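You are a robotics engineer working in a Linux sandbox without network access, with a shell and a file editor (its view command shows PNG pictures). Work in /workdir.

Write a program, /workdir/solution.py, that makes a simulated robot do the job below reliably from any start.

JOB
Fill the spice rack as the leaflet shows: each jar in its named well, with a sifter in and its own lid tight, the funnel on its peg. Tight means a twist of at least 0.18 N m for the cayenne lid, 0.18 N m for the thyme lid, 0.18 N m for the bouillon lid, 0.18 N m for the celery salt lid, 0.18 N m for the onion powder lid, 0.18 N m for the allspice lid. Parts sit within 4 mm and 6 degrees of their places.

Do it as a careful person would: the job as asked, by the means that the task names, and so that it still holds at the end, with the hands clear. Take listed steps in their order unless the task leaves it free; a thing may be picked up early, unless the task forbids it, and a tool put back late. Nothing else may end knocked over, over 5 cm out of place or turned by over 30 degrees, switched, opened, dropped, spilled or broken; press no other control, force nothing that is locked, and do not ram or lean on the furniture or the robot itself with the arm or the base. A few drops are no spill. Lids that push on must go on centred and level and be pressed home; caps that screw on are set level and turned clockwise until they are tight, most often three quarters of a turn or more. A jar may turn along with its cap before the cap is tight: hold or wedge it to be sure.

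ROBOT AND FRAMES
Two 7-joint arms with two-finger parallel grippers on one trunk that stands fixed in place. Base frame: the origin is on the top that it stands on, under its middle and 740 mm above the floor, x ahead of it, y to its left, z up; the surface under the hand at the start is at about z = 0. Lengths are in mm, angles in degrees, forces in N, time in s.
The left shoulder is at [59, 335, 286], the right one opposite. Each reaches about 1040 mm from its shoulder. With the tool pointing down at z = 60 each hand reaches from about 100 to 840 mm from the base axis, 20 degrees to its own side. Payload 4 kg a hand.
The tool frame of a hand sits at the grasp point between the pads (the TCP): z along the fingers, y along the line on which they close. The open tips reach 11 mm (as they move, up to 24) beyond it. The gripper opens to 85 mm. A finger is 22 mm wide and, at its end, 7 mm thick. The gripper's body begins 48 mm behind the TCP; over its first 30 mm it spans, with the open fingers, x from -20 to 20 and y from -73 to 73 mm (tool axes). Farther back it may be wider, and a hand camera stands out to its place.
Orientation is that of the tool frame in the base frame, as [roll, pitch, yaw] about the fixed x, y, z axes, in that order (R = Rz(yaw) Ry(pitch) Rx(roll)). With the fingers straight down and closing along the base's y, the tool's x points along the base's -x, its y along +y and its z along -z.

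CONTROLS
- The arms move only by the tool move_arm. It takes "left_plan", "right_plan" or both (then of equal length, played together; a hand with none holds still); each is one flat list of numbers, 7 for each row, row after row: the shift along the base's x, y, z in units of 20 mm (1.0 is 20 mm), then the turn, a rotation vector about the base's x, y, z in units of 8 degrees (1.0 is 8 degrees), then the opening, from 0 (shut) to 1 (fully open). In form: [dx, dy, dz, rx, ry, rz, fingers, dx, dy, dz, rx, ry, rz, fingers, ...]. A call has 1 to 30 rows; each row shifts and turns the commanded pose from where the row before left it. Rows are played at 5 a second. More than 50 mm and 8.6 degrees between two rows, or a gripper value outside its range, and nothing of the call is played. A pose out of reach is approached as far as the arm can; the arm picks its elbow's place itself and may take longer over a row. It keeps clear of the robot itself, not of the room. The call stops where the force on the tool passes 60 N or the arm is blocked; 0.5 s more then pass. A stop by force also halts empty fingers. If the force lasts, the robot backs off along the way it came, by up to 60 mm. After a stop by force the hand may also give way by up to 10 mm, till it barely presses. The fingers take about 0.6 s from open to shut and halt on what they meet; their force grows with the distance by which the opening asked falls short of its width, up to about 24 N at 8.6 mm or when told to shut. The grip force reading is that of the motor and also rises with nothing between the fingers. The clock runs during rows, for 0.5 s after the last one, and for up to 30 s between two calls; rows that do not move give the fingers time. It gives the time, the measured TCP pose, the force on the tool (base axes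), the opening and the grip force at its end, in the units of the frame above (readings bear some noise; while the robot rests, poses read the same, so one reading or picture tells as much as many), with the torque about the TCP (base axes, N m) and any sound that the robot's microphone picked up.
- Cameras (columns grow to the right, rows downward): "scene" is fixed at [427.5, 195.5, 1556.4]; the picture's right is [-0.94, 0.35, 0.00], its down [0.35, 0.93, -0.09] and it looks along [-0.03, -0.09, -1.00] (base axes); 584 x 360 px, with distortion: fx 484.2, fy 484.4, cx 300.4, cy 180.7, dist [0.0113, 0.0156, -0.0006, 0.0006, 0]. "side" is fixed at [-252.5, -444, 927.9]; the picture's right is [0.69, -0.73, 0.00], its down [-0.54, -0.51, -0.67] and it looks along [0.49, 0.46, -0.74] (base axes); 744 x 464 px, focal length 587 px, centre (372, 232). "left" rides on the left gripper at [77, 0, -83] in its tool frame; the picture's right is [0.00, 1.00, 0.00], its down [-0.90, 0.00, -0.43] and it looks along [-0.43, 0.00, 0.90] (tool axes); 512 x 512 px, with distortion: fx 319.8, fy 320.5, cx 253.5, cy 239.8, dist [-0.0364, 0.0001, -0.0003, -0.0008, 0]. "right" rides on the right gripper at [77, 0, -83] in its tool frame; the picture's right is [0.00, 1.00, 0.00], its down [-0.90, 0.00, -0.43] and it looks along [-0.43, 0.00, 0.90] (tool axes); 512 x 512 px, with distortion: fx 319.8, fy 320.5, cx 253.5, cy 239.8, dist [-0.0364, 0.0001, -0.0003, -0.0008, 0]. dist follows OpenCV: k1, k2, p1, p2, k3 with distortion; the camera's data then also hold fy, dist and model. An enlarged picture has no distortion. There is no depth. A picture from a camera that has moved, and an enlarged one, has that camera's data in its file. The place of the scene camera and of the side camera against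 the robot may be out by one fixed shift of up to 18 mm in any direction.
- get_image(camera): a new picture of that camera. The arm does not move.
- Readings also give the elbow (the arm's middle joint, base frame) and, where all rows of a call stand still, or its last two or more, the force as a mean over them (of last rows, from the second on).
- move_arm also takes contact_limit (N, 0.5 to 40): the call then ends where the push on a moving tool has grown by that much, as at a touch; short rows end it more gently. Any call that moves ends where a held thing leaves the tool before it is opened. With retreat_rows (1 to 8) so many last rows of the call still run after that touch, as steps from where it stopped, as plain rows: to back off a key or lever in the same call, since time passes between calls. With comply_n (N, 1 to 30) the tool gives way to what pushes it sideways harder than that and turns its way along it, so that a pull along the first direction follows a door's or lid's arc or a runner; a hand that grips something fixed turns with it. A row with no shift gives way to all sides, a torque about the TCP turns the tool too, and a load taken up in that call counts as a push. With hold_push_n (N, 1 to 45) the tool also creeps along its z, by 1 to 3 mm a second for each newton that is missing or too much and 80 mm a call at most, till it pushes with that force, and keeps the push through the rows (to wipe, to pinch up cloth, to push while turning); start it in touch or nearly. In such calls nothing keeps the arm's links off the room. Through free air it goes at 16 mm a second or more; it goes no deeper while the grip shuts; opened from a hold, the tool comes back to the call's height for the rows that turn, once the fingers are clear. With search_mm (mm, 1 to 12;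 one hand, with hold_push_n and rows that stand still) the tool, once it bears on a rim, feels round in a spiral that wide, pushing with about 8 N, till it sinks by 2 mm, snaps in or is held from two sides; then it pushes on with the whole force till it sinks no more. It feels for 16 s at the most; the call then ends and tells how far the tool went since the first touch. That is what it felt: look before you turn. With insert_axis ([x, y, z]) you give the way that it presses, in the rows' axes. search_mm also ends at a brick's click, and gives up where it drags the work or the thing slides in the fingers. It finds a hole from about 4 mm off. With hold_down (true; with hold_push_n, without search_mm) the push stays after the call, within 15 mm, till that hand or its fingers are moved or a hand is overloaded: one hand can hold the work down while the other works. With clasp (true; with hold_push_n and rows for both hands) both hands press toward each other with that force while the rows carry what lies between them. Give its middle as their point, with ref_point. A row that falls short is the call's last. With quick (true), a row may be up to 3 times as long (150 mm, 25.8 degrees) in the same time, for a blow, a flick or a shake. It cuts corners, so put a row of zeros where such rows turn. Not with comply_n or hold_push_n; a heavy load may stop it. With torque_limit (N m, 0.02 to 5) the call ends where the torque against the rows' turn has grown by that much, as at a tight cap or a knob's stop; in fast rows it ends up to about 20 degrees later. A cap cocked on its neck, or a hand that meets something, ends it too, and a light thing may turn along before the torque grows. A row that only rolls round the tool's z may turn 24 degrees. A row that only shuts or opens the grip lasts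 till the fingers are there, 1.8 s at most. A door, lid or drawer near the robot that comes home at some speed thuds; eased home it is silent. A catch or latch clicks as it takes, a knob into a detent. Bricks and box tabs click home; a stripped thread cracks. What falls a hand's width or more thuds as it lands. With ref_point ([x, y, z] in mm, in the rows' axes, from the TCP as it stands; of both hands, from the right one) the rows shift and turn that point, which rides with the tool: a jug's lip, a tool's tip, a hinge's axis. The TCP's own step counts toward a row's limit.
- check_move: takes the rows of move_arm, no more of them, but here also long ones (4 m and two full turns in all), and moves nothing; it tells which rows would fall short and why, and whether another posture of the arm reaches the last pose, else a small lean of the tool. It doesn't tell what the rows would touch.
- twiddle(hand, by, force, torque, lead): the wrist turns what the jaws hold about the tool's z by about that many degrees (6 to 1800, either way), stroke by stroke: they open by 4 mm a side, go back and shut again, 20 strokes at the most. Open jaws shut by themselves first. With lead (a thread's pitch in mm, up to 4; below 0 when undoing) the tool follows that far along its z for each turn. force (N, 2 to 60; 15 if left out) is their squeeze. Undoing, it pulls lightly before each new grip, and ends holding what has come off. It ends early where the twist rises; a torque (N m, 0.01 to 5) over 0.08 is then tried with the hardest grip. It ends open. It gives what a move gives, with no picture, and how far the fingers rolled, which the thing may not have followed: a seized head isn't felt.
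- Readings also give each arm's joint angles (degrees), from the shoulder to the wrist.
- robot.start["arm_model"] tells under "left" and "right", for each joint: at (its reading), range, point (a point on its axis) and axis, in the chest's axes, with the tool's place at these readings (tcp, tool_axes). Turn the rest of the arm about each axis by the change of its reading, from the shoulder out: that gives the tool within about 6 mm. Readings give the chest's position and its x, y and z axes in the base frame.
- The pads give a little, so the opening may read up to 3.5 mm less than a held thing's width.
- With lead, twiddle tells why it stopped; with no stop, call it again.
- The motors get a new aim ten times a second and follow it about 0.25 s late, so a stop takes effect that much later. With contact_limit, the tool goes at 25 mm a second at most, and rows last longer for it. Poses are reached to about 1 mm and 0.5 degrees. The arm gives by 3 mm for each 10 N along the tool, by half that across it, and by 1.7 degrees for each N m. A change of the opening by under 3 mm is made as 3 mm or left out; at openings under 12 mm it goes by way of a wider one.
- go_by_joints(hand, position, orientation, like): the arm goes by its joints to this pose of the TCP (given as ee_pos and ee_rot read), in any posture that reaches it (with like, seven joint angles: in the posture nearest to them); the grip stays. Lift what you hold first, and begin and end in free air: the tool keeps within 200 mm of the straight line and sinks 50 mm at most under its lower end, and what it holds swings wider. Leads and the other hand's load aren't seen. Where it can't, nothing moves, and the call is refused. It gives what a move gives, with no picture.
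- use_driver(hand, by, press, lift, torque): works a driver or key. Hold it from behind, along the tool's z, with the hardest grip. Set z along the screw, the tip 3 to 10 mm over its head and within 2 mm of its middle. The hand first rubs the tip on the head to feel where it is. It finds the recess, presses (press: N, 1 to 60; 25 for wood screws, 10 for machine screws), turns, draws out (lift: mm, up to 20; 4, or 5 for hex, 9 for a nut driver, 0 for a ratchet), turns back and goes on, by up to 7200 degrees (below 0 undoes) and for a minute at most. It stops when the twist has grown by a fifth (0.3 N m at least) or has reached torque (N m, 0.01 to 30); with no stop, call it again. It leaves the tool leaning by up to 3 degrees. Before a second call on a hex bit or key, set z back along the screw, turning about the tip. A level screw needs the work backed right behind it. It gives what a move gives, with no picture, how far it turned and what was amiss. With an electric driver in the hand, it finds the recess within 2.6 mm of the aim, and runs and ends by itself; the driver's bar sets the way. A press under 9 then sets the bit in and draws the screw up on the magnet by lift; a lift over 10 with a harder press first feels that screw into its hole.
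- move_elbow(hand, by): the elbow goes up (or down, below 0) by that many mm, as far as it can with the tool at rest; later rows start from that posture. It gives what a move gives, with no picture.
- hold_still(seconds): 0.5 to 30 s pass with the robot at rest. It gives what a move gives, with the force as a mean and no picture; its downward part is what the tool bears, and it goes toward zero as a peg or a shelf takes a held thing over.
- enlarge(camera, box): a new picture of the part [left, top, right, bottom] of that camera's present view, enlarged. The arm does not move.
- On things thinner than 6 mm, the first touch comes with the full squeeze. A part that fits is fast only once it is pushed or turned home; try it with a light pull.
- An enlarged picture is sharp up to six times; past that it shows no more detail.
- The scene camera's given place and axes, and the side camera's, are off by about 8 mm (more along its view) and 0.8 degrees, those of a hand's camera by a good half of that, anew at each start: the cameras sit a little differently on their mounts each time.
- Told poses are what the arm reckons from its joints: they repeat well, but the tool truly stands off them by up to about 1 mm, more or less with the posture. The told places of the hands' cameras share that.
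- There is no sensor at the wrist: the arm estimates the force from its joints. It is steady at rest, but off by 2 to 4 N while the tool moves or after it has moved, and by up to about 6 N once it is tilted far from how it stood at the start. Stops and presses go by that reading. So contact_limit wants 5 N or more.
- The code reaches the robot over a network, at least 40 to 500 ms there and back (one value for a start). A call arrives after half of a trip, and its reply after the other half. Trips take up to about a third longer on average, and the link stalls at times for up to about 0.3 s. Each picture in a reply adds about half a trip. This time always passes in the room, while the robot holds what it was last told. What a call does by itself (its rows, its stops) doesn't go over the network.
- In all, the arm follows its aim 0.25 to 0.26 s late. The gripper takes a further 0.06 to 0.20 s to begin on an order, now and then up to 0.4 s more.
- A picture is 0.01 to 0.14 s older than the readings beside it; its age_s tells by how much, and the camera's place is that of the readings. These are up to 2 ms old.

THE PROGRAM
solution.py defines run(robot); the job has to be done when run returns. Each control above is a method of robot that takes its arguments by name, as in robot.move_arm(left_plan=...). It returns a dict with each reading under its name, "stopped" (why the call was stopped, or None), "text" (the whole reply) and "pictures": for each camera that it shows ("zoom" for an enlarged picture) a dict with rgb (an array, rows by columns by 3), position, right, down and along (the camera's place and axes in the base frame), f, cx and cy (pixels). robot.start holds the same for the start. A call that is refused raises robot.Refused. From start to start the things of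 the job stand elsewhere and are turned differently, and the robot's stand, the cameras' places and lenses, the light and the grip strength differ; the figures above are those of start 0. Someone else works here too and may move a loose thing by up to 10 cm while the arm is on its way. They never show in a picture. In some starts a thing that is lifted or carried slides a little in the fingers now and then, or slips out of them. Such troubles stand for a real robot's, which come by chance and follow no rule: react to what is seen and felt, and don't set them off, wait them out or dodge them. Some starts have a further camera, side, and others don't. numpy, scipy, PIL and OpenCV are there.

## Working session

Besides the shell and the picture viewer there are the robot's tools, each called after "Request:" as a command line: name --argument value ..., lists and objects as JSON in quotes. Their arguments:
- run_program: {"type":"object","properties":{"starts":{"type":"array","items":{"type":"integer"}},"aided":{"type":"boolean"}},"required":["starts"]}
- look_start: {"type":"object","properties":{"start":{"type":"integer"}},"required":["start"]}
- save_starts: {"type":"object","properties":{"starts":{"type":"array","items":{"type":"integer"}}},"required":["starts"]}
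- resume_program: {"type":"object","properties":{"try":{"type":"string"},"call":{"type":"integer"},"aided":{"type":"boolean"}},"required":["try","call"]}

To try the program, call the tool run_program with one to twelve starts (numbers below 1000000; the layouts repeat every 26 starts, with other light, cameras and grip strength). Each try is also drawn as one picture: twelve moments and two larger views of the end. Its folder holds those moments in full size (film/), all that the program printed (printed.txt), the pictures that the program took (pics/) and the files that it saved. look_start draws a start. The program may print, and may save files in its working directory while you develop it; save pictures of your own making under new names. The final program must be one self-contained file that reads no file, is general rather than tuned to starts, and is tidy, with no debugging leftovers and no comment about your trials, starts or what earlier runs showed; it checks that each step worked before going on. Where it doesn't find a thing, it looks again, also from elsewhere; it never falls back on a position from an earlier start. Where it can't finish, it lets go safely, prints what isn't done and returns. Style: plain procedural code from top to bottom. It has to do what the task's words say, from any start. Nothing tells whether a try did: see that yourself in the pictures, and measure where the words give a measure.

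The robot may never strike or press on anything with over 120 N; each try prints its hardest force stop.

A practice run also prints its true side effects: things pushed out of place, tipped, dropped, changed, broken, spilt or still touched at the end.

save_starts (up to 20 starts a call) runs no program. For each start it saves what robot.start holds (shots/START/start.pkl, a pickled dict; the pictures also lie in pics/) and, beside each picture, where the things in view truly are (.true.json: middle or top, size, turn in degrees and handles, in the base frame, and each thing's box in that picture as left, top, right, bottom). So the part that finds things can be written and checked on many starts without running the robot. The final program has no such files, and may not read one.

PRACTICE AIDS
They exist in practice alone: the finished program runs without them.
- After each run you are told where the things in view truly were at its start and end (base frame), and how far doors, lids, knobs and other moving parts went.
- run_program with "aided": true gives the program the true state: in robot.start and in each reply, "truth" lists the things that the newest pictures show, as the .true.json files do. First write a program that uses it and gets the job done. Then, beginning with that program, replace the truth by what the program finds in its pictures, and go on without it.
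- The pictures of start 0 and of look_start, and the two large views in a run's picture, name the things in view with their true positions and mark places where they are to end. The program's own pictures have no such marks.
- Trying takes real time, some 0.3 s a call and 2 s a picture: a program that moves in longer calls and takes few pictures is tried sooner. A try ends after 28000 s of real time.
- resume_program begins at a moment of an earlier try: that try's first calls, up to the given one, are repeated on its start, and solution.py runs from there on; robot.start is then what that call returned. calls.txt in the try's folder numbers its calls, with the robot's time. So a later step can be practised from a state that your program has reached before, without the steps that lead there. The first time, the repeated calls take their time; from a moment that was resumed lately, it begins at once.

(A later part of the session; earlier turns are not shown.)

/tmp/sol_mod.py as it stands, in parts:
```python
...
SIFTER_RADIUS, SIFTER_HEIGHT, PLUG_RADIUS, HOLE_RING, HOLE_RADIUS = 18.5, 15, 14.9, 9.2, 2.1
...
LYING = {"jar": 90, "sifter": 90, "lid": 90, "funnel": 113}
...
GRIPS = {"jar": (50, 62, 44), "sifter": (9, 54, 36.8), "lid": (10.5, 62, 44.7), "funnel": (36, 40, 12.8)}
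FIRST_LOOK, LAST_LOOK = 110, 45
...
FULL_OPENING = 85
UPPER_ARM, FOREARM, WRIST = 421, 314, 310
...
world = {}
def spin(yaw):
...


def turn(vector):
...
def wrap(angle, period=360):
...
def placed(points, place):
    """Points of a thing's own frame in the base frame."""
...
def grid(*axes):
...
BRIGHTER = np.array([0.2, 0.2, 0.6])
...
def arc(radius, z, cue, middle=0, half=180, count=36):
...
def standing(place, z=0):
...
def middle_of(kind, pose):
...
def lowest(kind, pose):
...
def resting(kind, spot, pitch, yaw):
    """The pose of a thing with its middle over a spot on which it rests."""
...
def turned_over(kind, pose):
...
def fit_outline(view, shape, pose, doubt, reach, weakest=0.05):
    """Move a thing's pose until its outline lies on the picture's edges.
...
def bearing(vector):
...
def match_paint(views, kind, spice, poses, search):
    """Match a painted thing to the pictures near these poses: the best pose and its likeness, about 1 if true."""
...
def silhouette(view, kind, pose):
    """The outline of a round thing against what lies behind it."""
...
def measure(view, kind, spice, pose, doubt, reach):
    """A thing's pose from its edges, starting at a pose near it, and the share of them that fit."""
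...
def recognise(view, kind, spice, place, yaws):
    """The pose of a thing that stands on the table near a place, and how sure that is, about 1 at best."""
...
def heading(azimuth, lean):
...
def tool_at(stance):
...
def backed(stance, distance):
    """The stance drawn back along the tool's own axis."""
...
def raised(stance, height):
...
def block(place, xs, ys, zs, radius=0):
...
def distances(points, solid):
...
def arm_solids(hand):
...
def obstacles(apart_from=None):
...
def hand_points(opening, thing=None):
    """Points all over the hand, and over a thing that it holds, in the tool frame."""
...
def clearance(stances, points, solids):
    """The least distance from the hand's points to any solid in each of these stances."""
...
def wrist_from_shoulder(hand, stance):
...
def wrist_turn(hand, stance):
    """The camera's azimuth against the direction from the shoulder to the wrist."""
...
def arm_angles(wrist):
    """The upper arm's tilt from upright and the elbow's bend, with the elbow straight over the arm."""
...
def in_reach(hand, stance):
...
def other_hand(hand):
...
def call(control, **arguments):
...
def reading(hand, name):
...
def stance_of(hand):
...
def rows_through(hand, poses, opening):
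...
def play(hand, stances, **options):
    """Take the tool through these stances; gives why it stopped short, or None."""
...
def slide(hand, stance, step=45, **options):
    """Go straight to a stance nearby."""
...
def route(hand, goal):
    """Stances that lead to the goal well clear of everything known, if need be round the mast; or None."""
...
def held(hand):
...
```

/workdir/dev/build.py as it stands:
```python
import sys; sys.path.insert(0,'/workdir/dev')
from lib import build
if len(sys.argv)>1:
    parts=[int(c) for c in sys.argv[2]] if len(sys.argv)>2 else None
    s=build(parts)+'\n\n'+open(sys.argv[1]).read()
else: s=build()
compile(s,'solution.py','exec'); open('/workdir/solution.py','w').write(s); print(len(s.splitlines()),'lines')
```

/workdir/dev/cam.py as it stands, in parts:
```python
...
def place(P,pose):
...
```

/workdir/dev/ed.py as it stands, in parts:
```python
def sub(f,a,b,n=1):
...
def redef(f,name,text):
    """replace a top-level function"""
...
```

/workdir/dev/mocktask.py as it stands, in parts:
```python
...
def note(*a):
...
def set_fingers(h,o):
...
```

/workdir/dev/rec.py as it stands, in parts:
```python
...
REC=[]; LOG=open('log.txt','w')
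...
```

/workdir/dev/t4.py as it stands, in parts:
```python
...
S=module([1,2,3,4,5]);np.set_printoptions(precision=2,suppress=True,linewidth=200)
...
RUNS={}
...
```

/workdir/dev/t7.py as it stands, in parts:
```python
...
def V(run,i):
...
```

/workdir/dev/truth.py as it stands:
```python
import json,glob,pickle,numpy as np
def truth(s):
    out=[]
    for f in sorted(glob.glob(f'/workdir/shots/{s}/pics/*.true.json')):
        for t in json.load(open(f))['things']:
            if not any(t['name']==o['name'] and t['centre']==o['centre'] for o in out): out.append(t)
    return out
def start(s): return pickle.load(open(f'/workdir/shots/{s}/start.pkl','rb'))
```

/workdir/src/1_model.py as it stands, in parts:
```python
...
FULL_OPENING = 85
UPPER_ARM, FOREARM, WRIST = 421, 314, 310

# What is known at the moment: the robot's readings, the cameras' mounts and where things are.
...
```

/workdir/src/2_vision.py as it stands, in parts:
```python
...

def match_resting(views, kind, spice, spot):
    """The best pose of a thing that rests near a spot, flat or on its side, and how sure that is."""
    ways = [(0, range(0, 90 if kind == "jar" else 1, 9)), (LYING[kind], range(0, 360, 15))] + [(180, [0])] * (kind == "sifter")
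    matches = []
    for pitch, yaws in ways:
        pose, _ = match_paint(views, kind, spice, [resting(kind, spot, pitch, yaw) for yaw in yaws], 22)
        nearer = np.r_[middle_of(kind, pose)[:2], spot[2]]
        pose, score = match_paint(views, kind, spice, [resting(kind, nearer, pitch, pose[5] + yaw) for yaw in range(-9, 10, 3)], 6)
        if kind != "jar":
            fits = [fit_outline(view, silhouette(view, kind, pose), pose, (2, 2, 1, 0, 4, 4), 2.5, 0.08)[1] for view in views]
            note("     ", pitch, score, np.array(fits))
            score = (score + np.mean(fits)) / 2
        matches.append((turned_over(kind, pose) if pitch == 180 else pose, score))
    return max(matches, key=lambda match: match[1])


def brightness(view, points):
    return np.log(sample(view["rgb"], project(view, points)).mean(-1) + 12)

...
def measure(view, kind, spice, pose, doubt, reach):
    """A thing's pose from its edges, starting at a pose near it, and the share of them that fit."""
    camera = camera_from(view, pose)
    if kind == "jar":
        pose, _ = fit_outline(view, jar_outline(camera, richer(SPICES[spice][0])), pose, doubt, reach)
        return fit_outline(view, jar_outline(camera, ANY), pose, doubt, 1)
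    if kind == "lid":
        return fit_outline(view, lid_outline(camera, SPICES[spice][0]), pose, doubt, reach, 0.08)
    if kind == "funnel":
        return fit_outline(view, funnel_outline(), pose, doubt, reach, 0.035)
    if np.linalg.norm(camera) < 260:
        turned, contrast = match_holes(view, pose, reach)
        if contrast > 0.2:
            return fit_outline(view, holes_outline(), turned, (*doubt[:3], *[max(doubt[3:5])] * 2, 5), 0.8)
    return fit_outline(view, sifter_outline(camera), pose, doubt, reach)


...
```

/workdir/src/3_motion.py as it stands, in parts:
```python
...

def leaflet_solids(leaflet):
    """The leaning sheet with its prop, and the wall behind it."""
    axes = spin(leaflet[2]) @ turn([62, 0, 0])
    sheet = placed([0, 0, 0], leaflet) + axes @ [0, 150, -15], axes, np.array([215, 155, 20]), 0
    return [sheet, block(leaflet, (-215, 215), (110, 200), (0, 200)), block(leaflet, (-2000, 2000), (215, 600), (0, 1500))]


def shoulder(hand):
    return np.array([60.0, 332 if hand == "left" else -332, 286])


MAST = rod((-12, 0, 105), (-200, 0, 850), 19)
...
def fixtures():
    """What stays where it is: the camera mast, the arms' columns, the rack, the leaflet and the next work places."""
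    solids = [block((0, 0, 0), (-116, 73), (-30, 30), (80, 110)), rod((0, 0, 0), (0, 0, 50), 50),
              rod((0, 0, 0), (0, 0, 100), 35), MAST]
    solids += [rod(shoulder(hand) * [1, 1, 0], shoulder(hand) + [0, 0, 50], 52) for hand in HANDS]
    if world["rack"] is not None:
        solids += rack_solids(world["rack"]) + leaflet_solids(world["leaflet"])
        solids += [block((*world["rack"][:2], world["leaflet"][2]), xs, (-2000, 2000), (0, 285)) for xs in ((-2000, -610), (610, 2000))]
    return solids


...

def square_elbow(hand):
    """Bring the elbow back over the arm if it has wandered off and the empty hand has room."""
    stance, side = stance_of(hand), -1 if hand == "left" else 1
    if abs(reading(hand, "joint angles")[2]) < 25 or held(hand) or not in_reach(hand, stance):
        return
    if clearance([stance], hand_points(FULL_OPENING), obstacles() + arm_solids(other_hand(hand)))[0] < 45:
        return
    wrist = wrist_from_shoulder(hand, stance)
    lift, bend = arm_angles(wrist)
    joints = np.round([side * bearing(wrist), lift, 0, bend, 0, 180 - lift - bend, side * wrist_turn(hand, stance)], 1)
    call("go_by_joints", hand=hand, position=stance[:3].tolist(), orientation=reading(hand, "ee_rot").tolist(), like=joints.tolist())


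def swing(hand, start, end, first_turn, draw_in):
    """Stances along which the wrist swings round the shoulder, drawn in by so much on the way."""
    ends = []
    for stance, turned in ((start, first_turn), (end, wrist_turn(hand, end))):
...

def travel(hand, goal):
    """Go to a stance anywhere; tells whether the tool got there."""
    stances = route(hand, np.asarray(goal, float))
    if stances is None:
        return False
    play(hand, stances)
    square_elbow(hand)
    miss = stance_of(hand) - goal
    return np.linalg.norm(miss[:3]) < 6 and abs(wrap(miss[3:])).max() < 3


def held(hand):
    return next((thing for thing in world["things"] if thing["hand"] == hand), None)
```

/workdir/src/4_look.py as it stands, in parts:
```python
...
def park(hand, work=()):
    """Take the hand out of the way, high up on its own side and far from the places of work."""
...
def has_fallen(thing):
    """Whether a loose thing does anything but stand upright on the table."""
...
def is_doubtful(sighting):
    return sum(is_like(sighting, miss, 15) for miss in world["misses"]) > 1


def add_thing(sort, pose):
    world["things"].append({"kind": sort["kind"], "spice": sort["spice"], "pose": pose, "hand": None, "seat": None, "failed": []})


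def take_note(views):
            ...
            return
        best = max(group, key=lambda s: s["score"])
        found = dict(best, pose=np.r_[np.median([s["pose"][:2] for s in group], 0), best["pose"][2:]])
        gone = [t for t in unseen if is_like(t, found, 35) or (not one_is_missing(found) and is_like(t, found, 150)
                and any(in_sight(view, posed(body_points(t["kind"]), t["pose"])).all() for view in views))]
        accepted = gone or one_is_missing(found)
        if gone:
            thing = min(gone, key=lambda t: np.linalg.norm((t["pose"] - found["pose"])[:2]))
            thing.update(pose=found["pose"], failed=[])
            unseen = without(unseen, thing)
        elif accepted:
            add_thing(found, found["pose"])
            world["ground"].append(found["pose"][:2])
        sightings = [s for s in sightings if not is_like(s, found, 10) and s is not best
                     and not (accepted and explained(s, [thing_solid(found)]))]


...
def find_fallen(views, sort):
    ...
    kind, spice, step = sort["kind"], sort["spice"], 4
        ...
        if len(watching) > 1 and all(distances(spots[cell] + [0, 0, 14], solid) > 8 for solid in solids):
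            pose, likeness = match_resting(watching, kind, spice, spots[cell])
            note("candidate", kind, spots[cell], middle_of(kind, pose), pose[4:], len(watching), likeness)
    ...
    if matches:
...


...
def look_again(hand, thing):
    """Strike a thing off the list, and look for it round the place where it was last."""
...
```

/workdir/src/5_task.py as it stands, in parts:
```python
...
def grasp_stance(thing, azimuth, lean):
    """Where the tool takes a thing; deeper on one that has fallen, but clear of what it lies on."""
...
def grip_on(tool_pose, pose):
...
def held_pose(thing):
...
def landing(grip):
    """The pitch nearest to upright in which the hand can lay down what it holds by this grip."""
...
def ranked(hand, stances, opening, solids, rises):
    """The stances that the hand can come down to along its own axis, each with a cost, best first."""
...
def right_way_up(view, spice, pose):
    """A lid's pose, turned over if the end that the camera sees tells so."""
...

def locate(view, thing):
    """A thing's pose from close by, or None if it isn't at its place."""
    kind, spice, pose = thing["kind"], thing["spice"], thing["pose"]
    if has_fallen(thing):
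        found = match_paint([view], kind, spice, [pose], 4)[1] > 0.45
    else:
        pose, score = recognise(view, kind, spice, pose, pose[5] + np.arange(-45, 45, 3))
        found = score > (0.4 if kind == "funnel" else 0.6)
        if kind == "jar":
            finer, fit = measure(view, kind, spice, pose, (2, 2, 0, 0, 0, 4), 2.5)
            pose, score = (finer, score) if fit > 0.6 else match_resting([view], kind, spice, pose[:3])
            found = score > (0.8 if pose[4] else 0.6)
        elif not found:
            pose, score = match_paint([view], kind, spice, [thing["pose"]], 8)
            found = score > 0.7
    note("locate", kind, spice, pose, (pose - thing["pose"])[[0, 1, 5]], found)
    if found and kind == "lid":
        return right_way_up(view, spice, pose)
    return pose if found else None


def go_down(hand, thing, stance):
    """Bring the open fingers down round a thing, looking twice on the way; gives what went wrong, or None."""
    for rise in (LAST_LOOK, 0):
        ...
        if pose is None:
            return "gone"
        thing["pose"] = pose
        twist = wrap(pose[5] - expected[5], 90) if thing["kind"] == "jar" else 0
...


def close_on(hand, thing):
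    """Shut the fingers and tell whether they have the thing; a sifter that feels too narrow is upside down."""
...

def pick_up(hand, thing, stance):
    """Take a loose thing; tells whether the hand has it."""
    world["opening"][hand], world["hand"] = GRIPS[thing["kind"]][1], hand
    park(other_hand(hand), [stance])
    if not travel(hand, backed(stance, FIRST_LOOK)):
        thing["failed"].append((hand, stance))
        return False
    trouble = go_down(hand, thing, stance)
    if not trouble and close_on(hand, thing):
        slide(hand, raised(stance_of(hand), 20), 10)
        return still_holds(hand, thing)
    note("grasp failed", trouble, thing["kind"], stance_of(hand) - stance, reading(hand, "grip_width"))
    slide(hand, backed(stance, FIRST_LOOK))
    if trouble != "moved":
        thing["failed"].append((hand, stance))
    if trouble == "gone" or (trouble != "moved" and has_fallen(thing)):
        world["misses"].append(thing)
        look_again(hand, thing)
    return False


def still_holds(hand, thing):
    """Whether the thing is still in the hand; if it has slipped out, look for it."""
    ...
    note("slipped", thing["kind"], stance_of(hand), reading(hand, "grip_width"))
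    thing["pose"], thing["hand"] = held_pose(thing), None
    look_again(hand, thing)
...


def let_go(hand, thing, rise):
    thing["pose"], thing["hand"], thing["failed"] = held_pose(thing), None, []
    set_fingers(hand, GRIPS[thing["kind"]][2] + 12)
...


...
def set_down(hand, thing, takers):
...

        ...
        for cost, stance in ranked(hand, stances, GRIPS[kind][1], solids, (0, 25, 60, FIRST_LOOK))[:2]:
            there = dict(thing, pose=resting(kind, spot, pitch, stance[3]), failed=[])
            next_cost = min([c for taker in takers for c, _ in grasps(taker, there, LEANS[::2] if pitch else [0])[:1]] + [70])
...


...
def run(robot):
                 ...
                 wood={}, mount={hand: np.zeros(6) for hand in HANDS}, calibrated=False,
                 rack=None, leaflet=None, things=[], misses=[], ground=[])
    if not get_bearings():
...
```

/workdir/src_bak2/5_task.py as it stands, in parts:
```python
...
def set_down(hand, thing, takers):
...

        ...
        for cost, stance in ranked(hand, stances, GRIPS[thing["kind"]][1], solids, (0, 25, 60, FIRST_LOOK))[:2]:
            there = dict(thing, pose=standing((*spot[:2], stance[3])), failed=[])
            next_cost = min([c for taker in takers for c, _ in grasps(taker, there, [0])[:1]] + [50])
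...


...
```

```bash
cd /workdir/dev; python3 - <<'E'
from ed import *
# elbow
redef('O','square_elbow','''
def square_elbow(hand):
    """Bring the elbow back over the arm if it has wandered off and the empty hand has room to sway."""
    stance, side = stance_of(hand), -1 if hand == "left" else 1
    drift = abs(reading(hand, "joint angles")[2])
    if drift < 25 or held(hand) or not in_reach(hand, stance):
        return
    if world["rack"] is not None and distances(stance[:3], wall()) < 2.5 * drift:
        return
    if clearance([stance], hand_points(FULL_OPENING), obstacles() + arm_solids(other_hand(hand)))[0] < 45:
        return
    wrist = wrist_from_shoulder(hand, stance)
    lift, bend = arm_angles(wrist)
    joints = np.round([side * bearing(wrist), lift, 0, bend, 0, 180 - lift - bend, side * wrist_turn(hand, stance)], 1)
    call("go_by_joints", hand=hand, position=stance[:3].tolist(), orientation=reading(hand, "ee_rot").tolist(), like=joints.tolist())
''')
redef('O','leaflet_solids','''
def leaflet_solids(leaflet):
    """The leaning sheet with its prop."""
    axes = spin(leaflet[2]) @ turn([62, 0, 0])
    sheet = placed([0, 0, 0], leaflet) + axes @ [0, 150, -15], axes, np.array([215, 155, 20]), 0
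    return [sheet, block(leaflet, (-215, 215), (110, 200), (0, 200))]


def wall():
    return block(world["leaflet"], (-2000, 2000), (215, 600), (0, 1500))
''')
sub('O','''leaflet_solids(world["leaflet"])
''','''leaflet_solids(world["leaflet"]) + [wall()]
''')
redef('O','travel','''
def travel(hand, goal):
    """Go to a stance anywhere, in stages so that the elbow can't wander far; tells whether the tool got there."""
    stances = route(hand, np.asarray(goal, float))
    if stances is None:
        return False
    swung = np.array([bearing(wrist_from_shoulder(hand, stance)) for stance in stances])
    stages = np.flatnonzero(np.diff(abs(swung - swung[0]) // 45)) + 1
    for stage in np.split(np.array(stances), [] if held(hand) else stages):
        stopped = play(hand, stage)
        if stopped:
            break
        square_elbow(hand)
    miss = stance_of(hand) - goal
    return np.linalg.norm(miss[:3]) < 6 and abs(wrap(miss[3:])).max() < 3
''')
# failed stances
sub('L','"hand": None, "seat": None, "failed": []})','"hand": None, "seat": None})')
sub('L','thing.update(pose=found["pose"], failed=[])','thing["pose"] = found["pose"]')
sub('L','for miss in world["misses"]) > 1','for miss in world["misses"]) > 2')
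sub('T','thing["pose"], thing["hand"], thing["failed"] = held_pose(thing), None, []','thing["pose"], thing["hand"] = held_pose(thing), None')
sub('T','stance[3]), failed=[])','stance[3]))')
sub('T','things=[], misses=[], ground=[])','things=[], misses=[], failed=[], ground=[])')
redef('T','grasps','''
def has_failed(hand, stance):
    return any(hand == other and (abs(wrap(stance - failed)) < (15, 15, 15, 20, 8)).all() for other, failed in world["failed"])


def is_hidden(thing, stance, solids):
    """Whether something would stand between the camera and a thing on the way down to it."""
    shares = np.linspace(0, 0.8, 9)[:, None]
    cameras = [backed(stance, rise)[:3] + heading(*stance[3:]) @ CAMERA for rise in (FIRST_LOOK, LAST_LOOK)]
    rays = np.array([camera + shares * (middle_of(thing["kind"], thing["pose"]) - camera) for camera in cameras])
    return any((distances(rays, solid) < 20 * shares.T).any() for solid in solids)


def grasps(hand, thing, leans):
    """The hand's ways to take a thing, each with a cost; best are those that keep it in sight and let it be stood upright."""
    pose, solids = thing["pose"], obstacles(thing)
    step = 180 if pose[4] % 180 else 90 if thing["kind"] == "jar" else 15
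    stances = [grasp_stance(thing, azimuth, lean) for lean in leans for azimuth in pose[5] + np.arange(0, 360, step)]
    options = ranked(hand, [s for s in stances if not has_failed(hand, s)], GRIPS[thing["kind"]][1], solids, (0, 25, 60, FIRST_LOOK))
    near = [solid for solid in solids if distances(pose[:3], solid) < 250]
    options = [(cost + abs(landing(grip_on(tool_at(s), pose))) / 3 + 20 * is_hidden(thing, s, near), s) for cost, s in options]
    return sorted(options, key=lambda option: option[0])
''')
sub('M','UPPER_ARM, FOREARM, WRIST = 421, 314, 310','UPPER_ARM, FOREARM, WRIST = 421, 314, 310\nCAMERA = (77, 0, -83)')
redef('T','pick_up','''
def pick_up(hand, thing, stance):
    """Take a loose thing; tells whether the hand has it."""
    world["opening"][hand], world["hand"] = GRIPS[thing["kind"]][1], hand
    park(other_hand(hand), [stance])
    if not travel(hand, backed(stance, FIRST_LOOK)):
        world["failed"].append((hand, stance))
        return False
    trouble = go_down(hand, thing, stance)
    if not trouble and close_on(hand, thing):
        slide(hand, raised(stance_of(hand), 20), 10)
        return still_holds(hand, thing)
    note("grasp failed", trouble, thing["kind"], stance_of(hand) - stance, reading(hand, "grip_width"))
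    slide(hand, backed(stance, FIRST_LOOK))
    if trouble != "moved":
        world["failed"].append((hand, stance))
        if trouble == "not there" or has_fallen(thing):
            world["misses"].append(thing)
        if trouble != "blocked" or has_fallen(thing):
            look_again(hand, thing)
    return False
''')
sub('T','''            return "gone"
''','''            return "not there" if rise else "lost from sight"
''')
# flipped sifter
sub('V','''    if np.linalg.norm(camera) < 260:
''','''    if camera[2] < 0:
        return fit_outline(view, arc(PLUG_RADIUS, 0, BRIGHTER), pose, doubt, reach)
    if np.linalg.norm(camera) < 260:
''')
redef('V','match_resting','''
def match_resting(views, kind, spice, spot):
    """The best pose of a thing that rests near a spot, flat or on its side, and how sure that is."""
    ways = [(0, range(0, 90 if kind == "jar" else 1, 9)), (LYING[kind], range(0, 360, 15))] + [(180, [0])] * (kind == "sifter")
    matches = []
    for pitch, yaws in ways:
        pose, _ = match_paint(views, kind, spice, [resting(kind, spot, pitch, yaw) for yaw in yaws], 22)
        nearer = np.r_[middle_of(kind, pose)[:2], spot[2]]
        pose, score = match_paint(views, kind, spice, [resting(kind, nearer, pitch, pose[5] + yaw) for yaw in range(-9, 10, 3)], 6)
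        if kind == "sifter" and pitch % 180 == 0:
            fits = [measure(view, kind, spice, pose, (4, 4, 1, 0, 0, 0), 4)[1] for view in views]
        elif kind != "jar":
            fits = [fit_outline(view, silhouette(view, kind, pose), pose, (2, 2, 1, 0, 4, 4), 2.5, 0.08)[1] for view in views]
        else:
            fits = [score]
        matches.append((pose, (score + np.mean(fits)) / 2))
    return max(matches, key=lambda match: match[1])
''')
redef('T','locate','''
def locate(view, thing):
    """A thing's pose from close by, or None if it isn't at its place."""
    kind, spice, pose = thing["kind"], thing["spice"], thing["pose"]
    if kind == "sifter" and pose[4] % 180 == 0:
        starts = [way + [*shift, 0, 0, 0, 0] for way in (pose, turned_over(kind, pose)) for shift in grid(*[(0, -8, 8)] * 2)]
        pose, score = max((measure(view, kind, spice, start, (8, 8, 0, 0, 0, 0), 5) for start in starts), key=lambda fit: fit[1])
        found = score > 0.6
    elif has_fallen(thing):
        score = match_paint([view], kind, spice, [pose], 4)[1]
        found = score > 0.45
    else:
        pose, score = recognise(view, kind, spice, pose, pose[5] + np.arange(-45, 45, 3))
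        found = score > (0.4 if kind == "funnel" else 0.6)
    if kind == "jar" and not has_fallen(thing):
        finer, fit = measure(view, kind, spice, pose, (2, 2, 0, 0, 0, 4), 2.5)
        pose, score = (finer, score) if fit > 0.6 else match_resting([view], kind, spice, pose[:3])
        found = score > (0.8 if pose[4] else 0.6)
    note("locate", kind, spice, pose, (pose - thing["pose"])[[0, 1, 5]], score)
    if found and kind == "lid":
        return right_way_up(view, spice, pose)
    return pose if found else None
''')
E
grep -n '"failed"' ../src/*.py | cut -c1-140; cat > t16.py <<'E'
from t7 import *
import os,time
L=[]
S.note=lambda *a:L.append(a)
def near(run,i):
    V(run,i); r=RUNS[run]['rec'][i]; pos,ax=r['tool']
    c=[t for t in r['things'] if not t['seat'] and not t['hand']]
    def d(t):
        q=(middle_of(t['kind'],t['pose'])-pos)@ax; return np.hypot(*q[:2])
    return dict(min(c,key=d)),r
sc=[];T=0
for run in sorted(os.listdir('/workdir/runs')):
    if run[:3] not in ('021','024') or not os.path.exists(f'/workdir/runs/{run}/rec.pkl'): continue
    try: V(run,0)
    except AssertionError: continue
    for i,r in enumerate(RUNS[run]['rec']):
        if r['tag'] not in('pick_up','go_down'): continue
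        t,r=near(run,i)
        if t['kind']!='sifter': continue
        v=V(run,i);t0=time.time();p=S.locate(v,t);T+=time.time()-t0; s=L[-1][-1]; sc.append(s)
        if p is None or s<.85 or np.linalg.norm((p-t['pose'])[:5])>4: print(run,i,t['pose'][[0,1,5]],'->',p,round(s,2))
    del RUNS[run]
print(len(sc),T/len(sc))
E
timeout 570 python3 t16.py | cut -c1-150
```

```text
../src/5_task.py:60:    return any(hand == other and (abs(wrap(stance - failed)) < (15, 15, 15, 20, 8)).all() for other, failed in world["fa
../src/5_task.py:155:        world["failed"].append((hand, stance))
../src/5_task.py:164:        world["failed"].append((hand, stance))
024_start1 74 [158.36 152.68   0.55] -> None 0.0
024_start20 72 [107.67  23.1   25.93] -> None 0.47
024_start20 75 [107.53  23.25  26.14] -> None 0.32
024_start28 71 [273.81  68.72   0.  ] -> None 0.58
024_start28 72 [265.81  72.72   0.  ] -> [ 268.08   68.88   15.      0.   -180.      0.  ] 0.61
024_start28 73 [257.81  68.72   0.  ] -> None 0.56
024_start28 76 [269.82  67.67   0.  ] -> None 0.58
024_start28 77 [261.82  67.67   0.  ] -> None 0.52
024_start28 108 [273.44  65.49   0.  ] -> None 0.55
024_start4 67 [73.05 66.46 30.92] -> None 0.0
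024_start4 70 [72.68 66.51 30.8 ] -> None 0.0
207 0.14757051560037954
```

```bash
cd /workdir/dev; python3 - <<'E'
from ed import *
redef('T','has_failed','''
def has_failed(hand, stance):
    changes = [stance - failed for other, failed in world["failed"] if other == hand]
    return any(np.linalg.norm(change[:3]) < 15 and (abs(wrap(change[3:])) < (20, 8)).all() for change in changes)
''')
E
cat > t17.py <<'E'
from t7 import *
for run,ids,c in (('024_start28',(70,71,72,73,74,75,76,77,78,79,80,81,108),(267,68)),('020_start0',(59,60,61,90,91),(159,78))):
  for i in ids:
    v=V(run,i); p=resting('sifter',np.array([*c,0.]),180,0); out=[]
    for r in (13,13.5,14,14.5,14.9):
        q,f=fit_outline(v,arc(r,0,BRIGHTER),p,(8,8,0,0,0,0),5); out.append(f)
    q,f=fit_outline(v,arc(14,0,BRIGHTER),p,(8,8,0,0,0,0),5)
    print(run,i,round(np.linalg.norm(v['place']-p[:3])),np.array(out),q[:2],'upright %.2f'%measure(v,'sifter',None,standing((*c,0)),(8,8,0,0,0,0),5)[1])
E
python3 t17.py
```

```text
024_start28 70 356 [0.64 0.92 0.97 0.83 0.61] [269.31  68.48] upright 0.23
024_start28 71 220 [0.56 0.61 0.92 0.75 0.44] [269.07  68.55] upright 0.17
024_start28 72 218 [0.58 0.64 0.86 0.69 0.58] [268.97  68.41] upright 0.20
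024_start28 73 214 [0.53 0.53 0.97 0.94 0.56] [268.74  68.36] upright 0.17
024_start28 74 328 [0.56 0.61 0.72 0.75 0.78] [268.96  68.61] upright 0.60
024_start28 75 368 [0.75 1.   1.   0.53 0.67] [269.19  69.19] upright 0.90
024_start28 76 218 [0.61 0.67 0.94 0.78 0.53] [268.87  68.5 ] upright 0.20
024_start28 77 156 [0.5  0.64 0.89 0.67 0.53] [269.34  68.37] upright 0.20
024_start28 78 328 [0.69 0.78 0.78 0.72 0.64] [268.91  68.86] upright 0.85
024_start28 79 369 [0.86 1.   1.   0.61 0.67] [269.45  68.8 ] upright 0.45
024_start28 80 368 [0.78 0.81 0.78 0.72 0.72] [269.02  68.86] upright 0.95
024_start28 81 371 [0.67 0.89 0.92 0.75 0.72] [269.59  68.48] upright 0.47
024_start28 108 218 [0.58 0.69 0.86 0.64 0.53] [269.1   68.76] upright 0.17
020_start0 59 339 [0.47 0.53 0.78 0.69 0.81] [161.04  77.76] upright 0.62
020_start0 60 379 [0.5  0.56 0.92 1.   1.  ] [160.53  78.  ] upright 0.38
020_start0 61 380 [0.47 0.64 0.83 0.97 0.94] [160.84  77.71] upright 0.35
020_start0 90 475 [0.47 0.86 0.89 0.92 0.86] [160.81  77.19] upright 0.82
020_start0 91 456 [0.56 0.89 0.97 0.94 0.81] [161.28  77.63] upright 0.31
```

```bash
cd /workdir/dev; python3 - <<'E'
from ed import *
sub('V','arc(PLUG_RADIUS, 0, BRIGHTER)','arc(PLUG_RADIUS - 0.8, 0, BRIGHTER)')
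E
cat > drop2.py <<'E'

RNG=np.random.default_rng(); DROPS=[0]
_put_in=put_in; ARMED=[False]; DROPPED=set()
def put_in(hand,thing,spice):
    key=(thing['kind'],spice)
    ARMED[0]=key not in DROPPED and RNG.random()<{'jar':.2,'sifter':.35,'lid':.35,'funnel':.6}[thing['kind']]
    DROPPED.add(key)
    return _put_in(hand,thing,spice)
_play=play
def play(hand,stances,**o):
    if not(ARMED[0] and held(hand) and len(stances)>3): return _play(hand,stances,**o)
    ARMED[0]=False; th=held(hand)
    rows=rows_through(hand,map(tool_at,stances),0); n=int(np.clip(RNG.uniform(.25,1.1)*len(rows),3,len(rows)))
    rows=rows[:n]; rows[-2:,6]=(GRIPS[th['kind']][2]+14)/85
    for f in range(0,n,30): call('move_arm',**{hand+'_plan':rows[f:f+30].ravel().tolist()})
    call('hold_still',seconds=1); set_fingers(hand,0)
    note('DROP',th['kind'],th['spice'],stance_of(hand)); return 'dropped'
_sn=snapshot; LAST=[None]
def snapshot(hand):
    v=_sn(hand); T=[(t['name'],np.round(t['centre']).tolist(),t.get('tilt')) for t in world['readings'].get('truth',[])]
    REC[-1]['truth']=world['readings'].get('truth'); return v
E
(timeout 500 python3 t16.py | cut -c1-150) & timeout 500 python3 t10.py | grep -- "->" | cut -c1-150; timeout 300 python3 mocktask.py 4 20 1 | uniq -w16 | grep -v leaned| head -30; wait
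```

```text
023_start11 range(24, 27) sifter -> [(array([ 173.32, -124.43,   18.27]), array([ 90., 300.]))] 1.2s
023_start16 range(24, 27) sifter -> [(array([184.27, -75.44,  18.27]), array([ 90., 300.]))] 1.3s
023_start11 range(43, 46) lid -> [(array([ 320.9 , -543.5 ,   22.03]), array([90., 60.]))] 0.4s
023_start16 range(37, 40) lid -> [(array([ 457.1 , -152.16,   22.03]), array([90., 90.]))] 0.5s
023_start16 range(43, 46) lid -> [(array([ 217.77, -105.94,   10.5 ]), array([ 0., -9.]))] 0.4s
023_start11 range(76, 79) jar -> [(array([ 510.18, -495.19,   22.  ]), array([ 90., 255.]))] 0.8s
023_start10 range(55, 58) jar -> [(array([117.87,  83.51,  22.  ]), array([90., 42.]))] 0.4s
023_start10 range(55, 60) jar -> [(array([119.38,  84.94,  22.  ]), array([90., 39.]))] 1.4s
023_start11 range(82, 85) funnel -> [(array([152.23,  14.68,  14.86]), array([113., 258.]))] 2.0s
023_start16 range(69, 72) funnel -> [(array([ 318.45, -196.89,   14.86]), array([113., 117.]))] 1.6s
023_start27 range(50, 53) funnel -> [] 0.3s
020_start0 range(59, 62) sifter -> [(array([160.08,  79.04,   7.5 ]), array([180.,   6.]))] 2.0s
020_start0 range(90, 93) sifter -> [(array([153.97,  77.7 ,   7.5 ]), array([180.,   0.]))] 2.4s
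020_start0 range(90, 95) sifter -> [(array([153.97,  77.7 ,   7.5 ]), array([180.,  -9.]))] 2.4s
022_start0 range(65, 68) lid -> [(array([ 359.74, -218.05,   10.5 ]), array([0., 0.]))] 0.4s
022_start28 range(63, 66) sifter -> [(array([ 33.16, 191.33,  18.27]), array([ 90., 138.]))] 0.8s
022_start28 range(63, 68) sifter -> [(array([169.24, 186.88,   7.5 ]), array([ 0., -6.]))] 1.4s
024_start1 74 [158.36 152.68   0.55] -> None 0.0
024_start20 72 [107.67  23.1   25.93] -> None 0.44
024_start20 75 [107.53  23.25  26.14] -> None 0.33
024_start28 71 [273.81  68.72   0.  ] -> [ 269.05   68.51   15.      0.   -180.      0.  ] 0.92
024_start28 72 [265.81  72.72   0.  ] -> [ 268.97   68.38   15.      0.   -180.      0.  ] 0.83
024_start28 73 [257.81  68.72   0.  ] -> [ 268.72   68.36   15.      0.   -180.      0.  ] 1.0
024_start28 76 [269.82  67.67   0.  ] -> [ 268.83   68.49   15.      0.   -180.      0.  ] 0.94
024_start28 77 [261.82  67.67   0.  ] -> [ 269.25   68.34   15.      0.   -180.      0.  ] 0.89
024_start28 108 [273.44  65.49   0.  ] -> [ 269.1    68.65   15.      0.   -180.      0.  ] 0.81
024_start4 67 [73.05 66.46 30.92] -> None 0.0
024_start4 70 [72.68 66.51 30.8 ] -> None 0.0
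207 0.1680048974815774
== layout 4
   relay left jar bouillon [162. 429.] -> [426. 368.] None
   relay left jar allspice [194. 320.] -> [426. 368.] None
   relay right sifter None [  29. -207.] -> [ 216. -262.] None
   relay right lid allspice [ 207. -418.] -> [ 216. -262.] None
   relay left lid cayenne [ 120. -212.] -> [  96. -142.] None
The rack is filled.
   t 489.7 calls 285 cpu 23
== layout 20
   relay right sifter None [ 149. -270.] -> [ 100. -180.] None
   relay right lid celery salt [ -33. -244.] -> [ 100. -180.] None
   relay left funnel None [-123.  -27.] -> [-170. -101.] None
The rack is filled.
   t 482.3 calls 277 cpu 22
== layout 1
   relay right sifter None [498. 198.] -> [ 345. -176.] None
   relay left jar cayenne [185. 301.] -> [345. 424.] None
   relay left jar celery salt [214. 404.] -> [315. 454.] None
   relay left sifter None [105. 458.] -> [315. 484.] None
The rack is filled.
   t 419.0 calls 254 cpu 14
```

```bash
cd /workdir/dev; python3 - <<'E'
from ed import *
sub('V','measure(view, kind, spice, pose, (4, 4, 1, 0, 0, 0), 4)[1]','measure(view, kind, spice, pose, (8, 8, 0, 0, 0, 0), 6)[1]')
redef('T','locate','''
def locate(view, thing):
    """A thing's pose from close by, or None if it isn't at its place."""
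    kind, spice, pose = thing["kind"], thing["spice"], thing["pose"]
    if kind == "sifter":
        spots = np.r_[middle_of(kind, pose)[:2], lowest(kind, pose)] + grid((0, -8, 8), (0, -8, 8), [0])
        fits = [measure(view, kind, spice, resting(kind, spot, pitch, pose[5]), (8, 8, 0, 0, 0, 0), 5) for pitch in (0, 180) for spot in spots]
        flat, score = max(fits, key=lambda fit: fit[1])
        note("locate flat", flat, (flat - pose)[:2], score)
        if pose[4] % 180 == 0 or score > 0.8:
            return flat if score > 0.6 else None
    if has_fallen(thing):
        score = match_paint([view], kind, spice, [pose], 4)[1]
        found = score > 0.45
    else:
        pose, score = recognise(view, kind, spice, pose, pose[5] + np.arange(-45, 45, 3))
        found = score > (0.4 if kind == "funnel" else 0.6)
        if kind == "jar":
            finer, fit = measure(view, kind, spice, pose, (2, 2, 0, 0, 0, 4), 2.5)
            pose, score = (finer, score) if fit > 0.6 else match_resting([view], kind, spice, pose[:3])
            found = score > (0.8 if pose[4] else 0.6)
    note("locate", kind, spice, pose, (pose - thing["pose"])[[0, 1, 5]], score)
    if found and kind == "lid":
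        return right_way_up(view, spice, pose)
    return pose if found else None
''')
E
timeout 300 python3 t12.py | grep -A1 "sifter None \[.*lean" | grep "flat" | cut -c1-150; timeout 200 python3 t10.py | grep -- "sifter ->" | cut -c1-150; cd ..; cat dev/rec.py dev/drop2.py > /tmp/x.py; python3 dev/build.py /tmp/x.py
```

```text
      locate flat [ 177.54 -126.06   -0.13    0.      0.    120.09] [ 7.71 -7.22] 0.68
      locate flat [ 175.79 -122.82   -0.27    0.      0.    120.09] [ 3.55 -4.31] 0.62
      locate flat [ 174.11 -128.05   -0.13    0.      0.    -60.2 ] [ 5.26 -7.8 ] 0.65
      locate flat [ 172.53 -124.97   -0.27    0.      0.    -60.2 ] [ 4.25 -5.48] 0.62
      locate flat [ 169.9  -115.7    14.87    0.    180.    -60.4 ] [0.53 3.73] 0.44
      locate flat [189.47 -76.53  -0.13   0.     0.   119.89] [ 7.53 -8.91] 0.65
      locate flat [187.8  -73.86  -0.27   0.     0.   119.89] [ 4.54 -7.36] 0.60
      locate flat [175.84 -82.94  14.87   0.   180.   -60.1 ] [ -6.46 -14.17] 0.22
      locate flat [ 438.58 -324.02   14.87    0.    180.     59.73] [6.74 0.98] 0.22
      locate flat [395.99 441.84  14.87   0.   180.   -29.69] [-16.5   -5.99] 0.28
023_start11 range(24, 27) sifter -> [(array([ 173.32, -124.43,   18.27]), array([ 90., 300.]))] 1.2s
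023_start16 range(24, 27) sifter -> [(array([184.27, -75.44,  18.27]), array([ 90., 300.]))] 1.3s
020_start0 range(59, 62) sifter -> [(array([160.08,  79.04,   7.5 ]), array([180.,   6.]))] 2.0s
020_start0 range(90, 93) sifter -> [(array([153.97,  77.7 ,   7.5 ]), array([180.,   0.]))] 1.6s
020_start0 range(90, 95) sifter -> [(array([153.97,  77.7 ,   7.5 ]), array([180.,  -9.]))] 1.9s
022_start28 range(63, 66) sifter -> [(array([167.24, 186.88,   7.5 ]), array([0., 0.]))] 0.6s
022_start28 range(63, 68) sifter -> [(array([169.24, 186.88,   7.5 ]), array([ 0., -6.]))] 1.1s
1841 lines
```

```bash
cd /workdir; ls; wc -l src/*.py solution.py; cat dev/drop2.py; cat dev/rec.py; cat dev/build.py
```

```text
dev
pics
runs
shots
solution.py
src
src_bak1
src_bak2
src_bak3
src_bak4
start0
v
   142 src/1_model.py
   570 src/2_vision.py
   335 src/3_motion.py
   265 src/4_look.py
   459 src/5_task.py
  1841 solution.py
  3612 total

RNG=np.random.default_rng(); DROPS=[0]
_put_in=put_in; ARMED=[False]; DROPPED=set()
def put_in(hand,thing,spice):
    key=(thing['kind'],spice)
    ARMED[0]=key not in DROPPED and RNG.random()<{'jar':.2,'sifter':.35,'lid':.35,'funnel':.6}[thing['kind']]
    DROPPED.add(key)
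    return _put_in(hand,thing,spice)
_play=play
def play(hand,stances,**o):
    if not(ARMED[0] and held(hand) and len(stances)>3): return _play(hand,stances,**o)
    ARMED[0]=False; th=held(hand)
    rows=rows_through(hand,map(tool_at,stances),0); n=int(np.clip(RNG.uniform(.25,1.1)*len(rows),3,len(rows)))
    rows=rows[:n]; rows[-2:,6]=(GRIPS[th['kind']][2]+14)/85
    for f in range(0,n,30): call('move_arm',**{hand+'_plan':rows[f:f+30].ravel().tolist()})
    call('hold_still',seconds=1); set_fingers(hand,0)
    note('DROP',th['kind'],th['spice'],stance_of(hand)); return 'dropped'
_sn=snapshot; LAST=[None]
def snapshot(hand):
    v=_sn(hand); T=[(t['name'],np.round(t['centre']).tolist(),t.get('tilt')) for t in world['readings'].get('truth',[])]
    REC[-1]['truth']=world['readings'].get('truth'); return v


import pickle, time, traceback
np.set_printoptions(precision=1, suppress=True, linewidth=200)
REC=[]; LOG=open('log.txt','w')
def note(*a):
    s=f"{world['readings']['t']:7.1f} "+' '.join(f'{x:.2f}' if isinstance(x,(float,np.floating)) else str(x) for x in a)
    LOG.write(s+'\n'); LOG.flush()
    if a[0] in ('slipped','grasp failed','STOP','FAILED','lose'): print(s[:150])
_snapshot=snapshot
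def snapshot(hand):
    v=_snapshot(hand)
    REC.append(dict(hand=hand,tool=tool(hand),opening=float(reading(hand,'grip_width')),t=world['readings']['t'],joints=reading(hand,'joint angles'),tag=traceback.extract_stack()[-2].name,
                    things=[dict(t) for t in world['things']],rack=world.get('rack')))
    note('pic',len(REC)-1,hand,REC[-1]['tag'])
    return v
def dump():
    pickle.dump(dict(rec=REC,**{k:world.get(k) for k in ('wood','mount','rack','leaflet','things')}),open('rec.pkl','wb'))
_call=call
def call(control,**k):
    r=_call(control,**k); s=r.get('stopped')
    if s and 'changed by as much' not in s and control!='twiddle': note('STOP',control,[stance_of(h) for h in HANDS if h+'_plan' in k or k.get('hand')==h],s[:200])
    if control=='go_by_joints': note('elbow',k['hand'],reading(k['hand'],'joint angles'))
    for l in r.get('text','').splitlines():
        if 'sound' in l or 'heard' in l or 'microphone' in l: note('sound',l)
    return r
_travel=travel
def travel(hand,goal):
    ok=_travel(hand,goal)
    if not ok: note('NO TRAVEL',hand,np.array(goal),'at',stance_of(hand),reading(hand,'joint angles'))
    return ok
_lose=look_again
def look_again(hand,thing):
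    note('lose',thing['kind'],thing['spice'],thing['pose'][:2]); _lose(hand,thing)
_fit_part=fit_part
def fit_part(kind,spice):
    ok=_fit_part(kind,spice); note('done' if ok else 'FAILED',kind,spice); dump(); return ok
_get=get_bearings
def get_bearings():
    ok=_get(); note('bearings',world['rack'],world['leaflet'],len(world['things']),world['mount']); dump()
    for t in world['things']: note('   ',t['kind'],t['spice'],t['pose'][[0,1,5]])
    return ok
_run=run
def run(robot):
    try: _run(robot)
    except Exception: print(traceback.format_exc()[-900:]); dump()
    print('t',world['readings']['t'])
import sys; sys.path.insert(0,'/workdir/dev')
from lib import build
if len(sys.argv)>1:
    parts=[int(c) for c in sys.argv[2]] if len(sys.argv)>2 else None
    s=build(parts)+'\n\n'+open(sys.argv[1]).read()
else: s=build()
compile(s,'solution.py','exec'); open('/workdir/solution.py','w').write(s); print(len(s.splitlines()),'lines')
```

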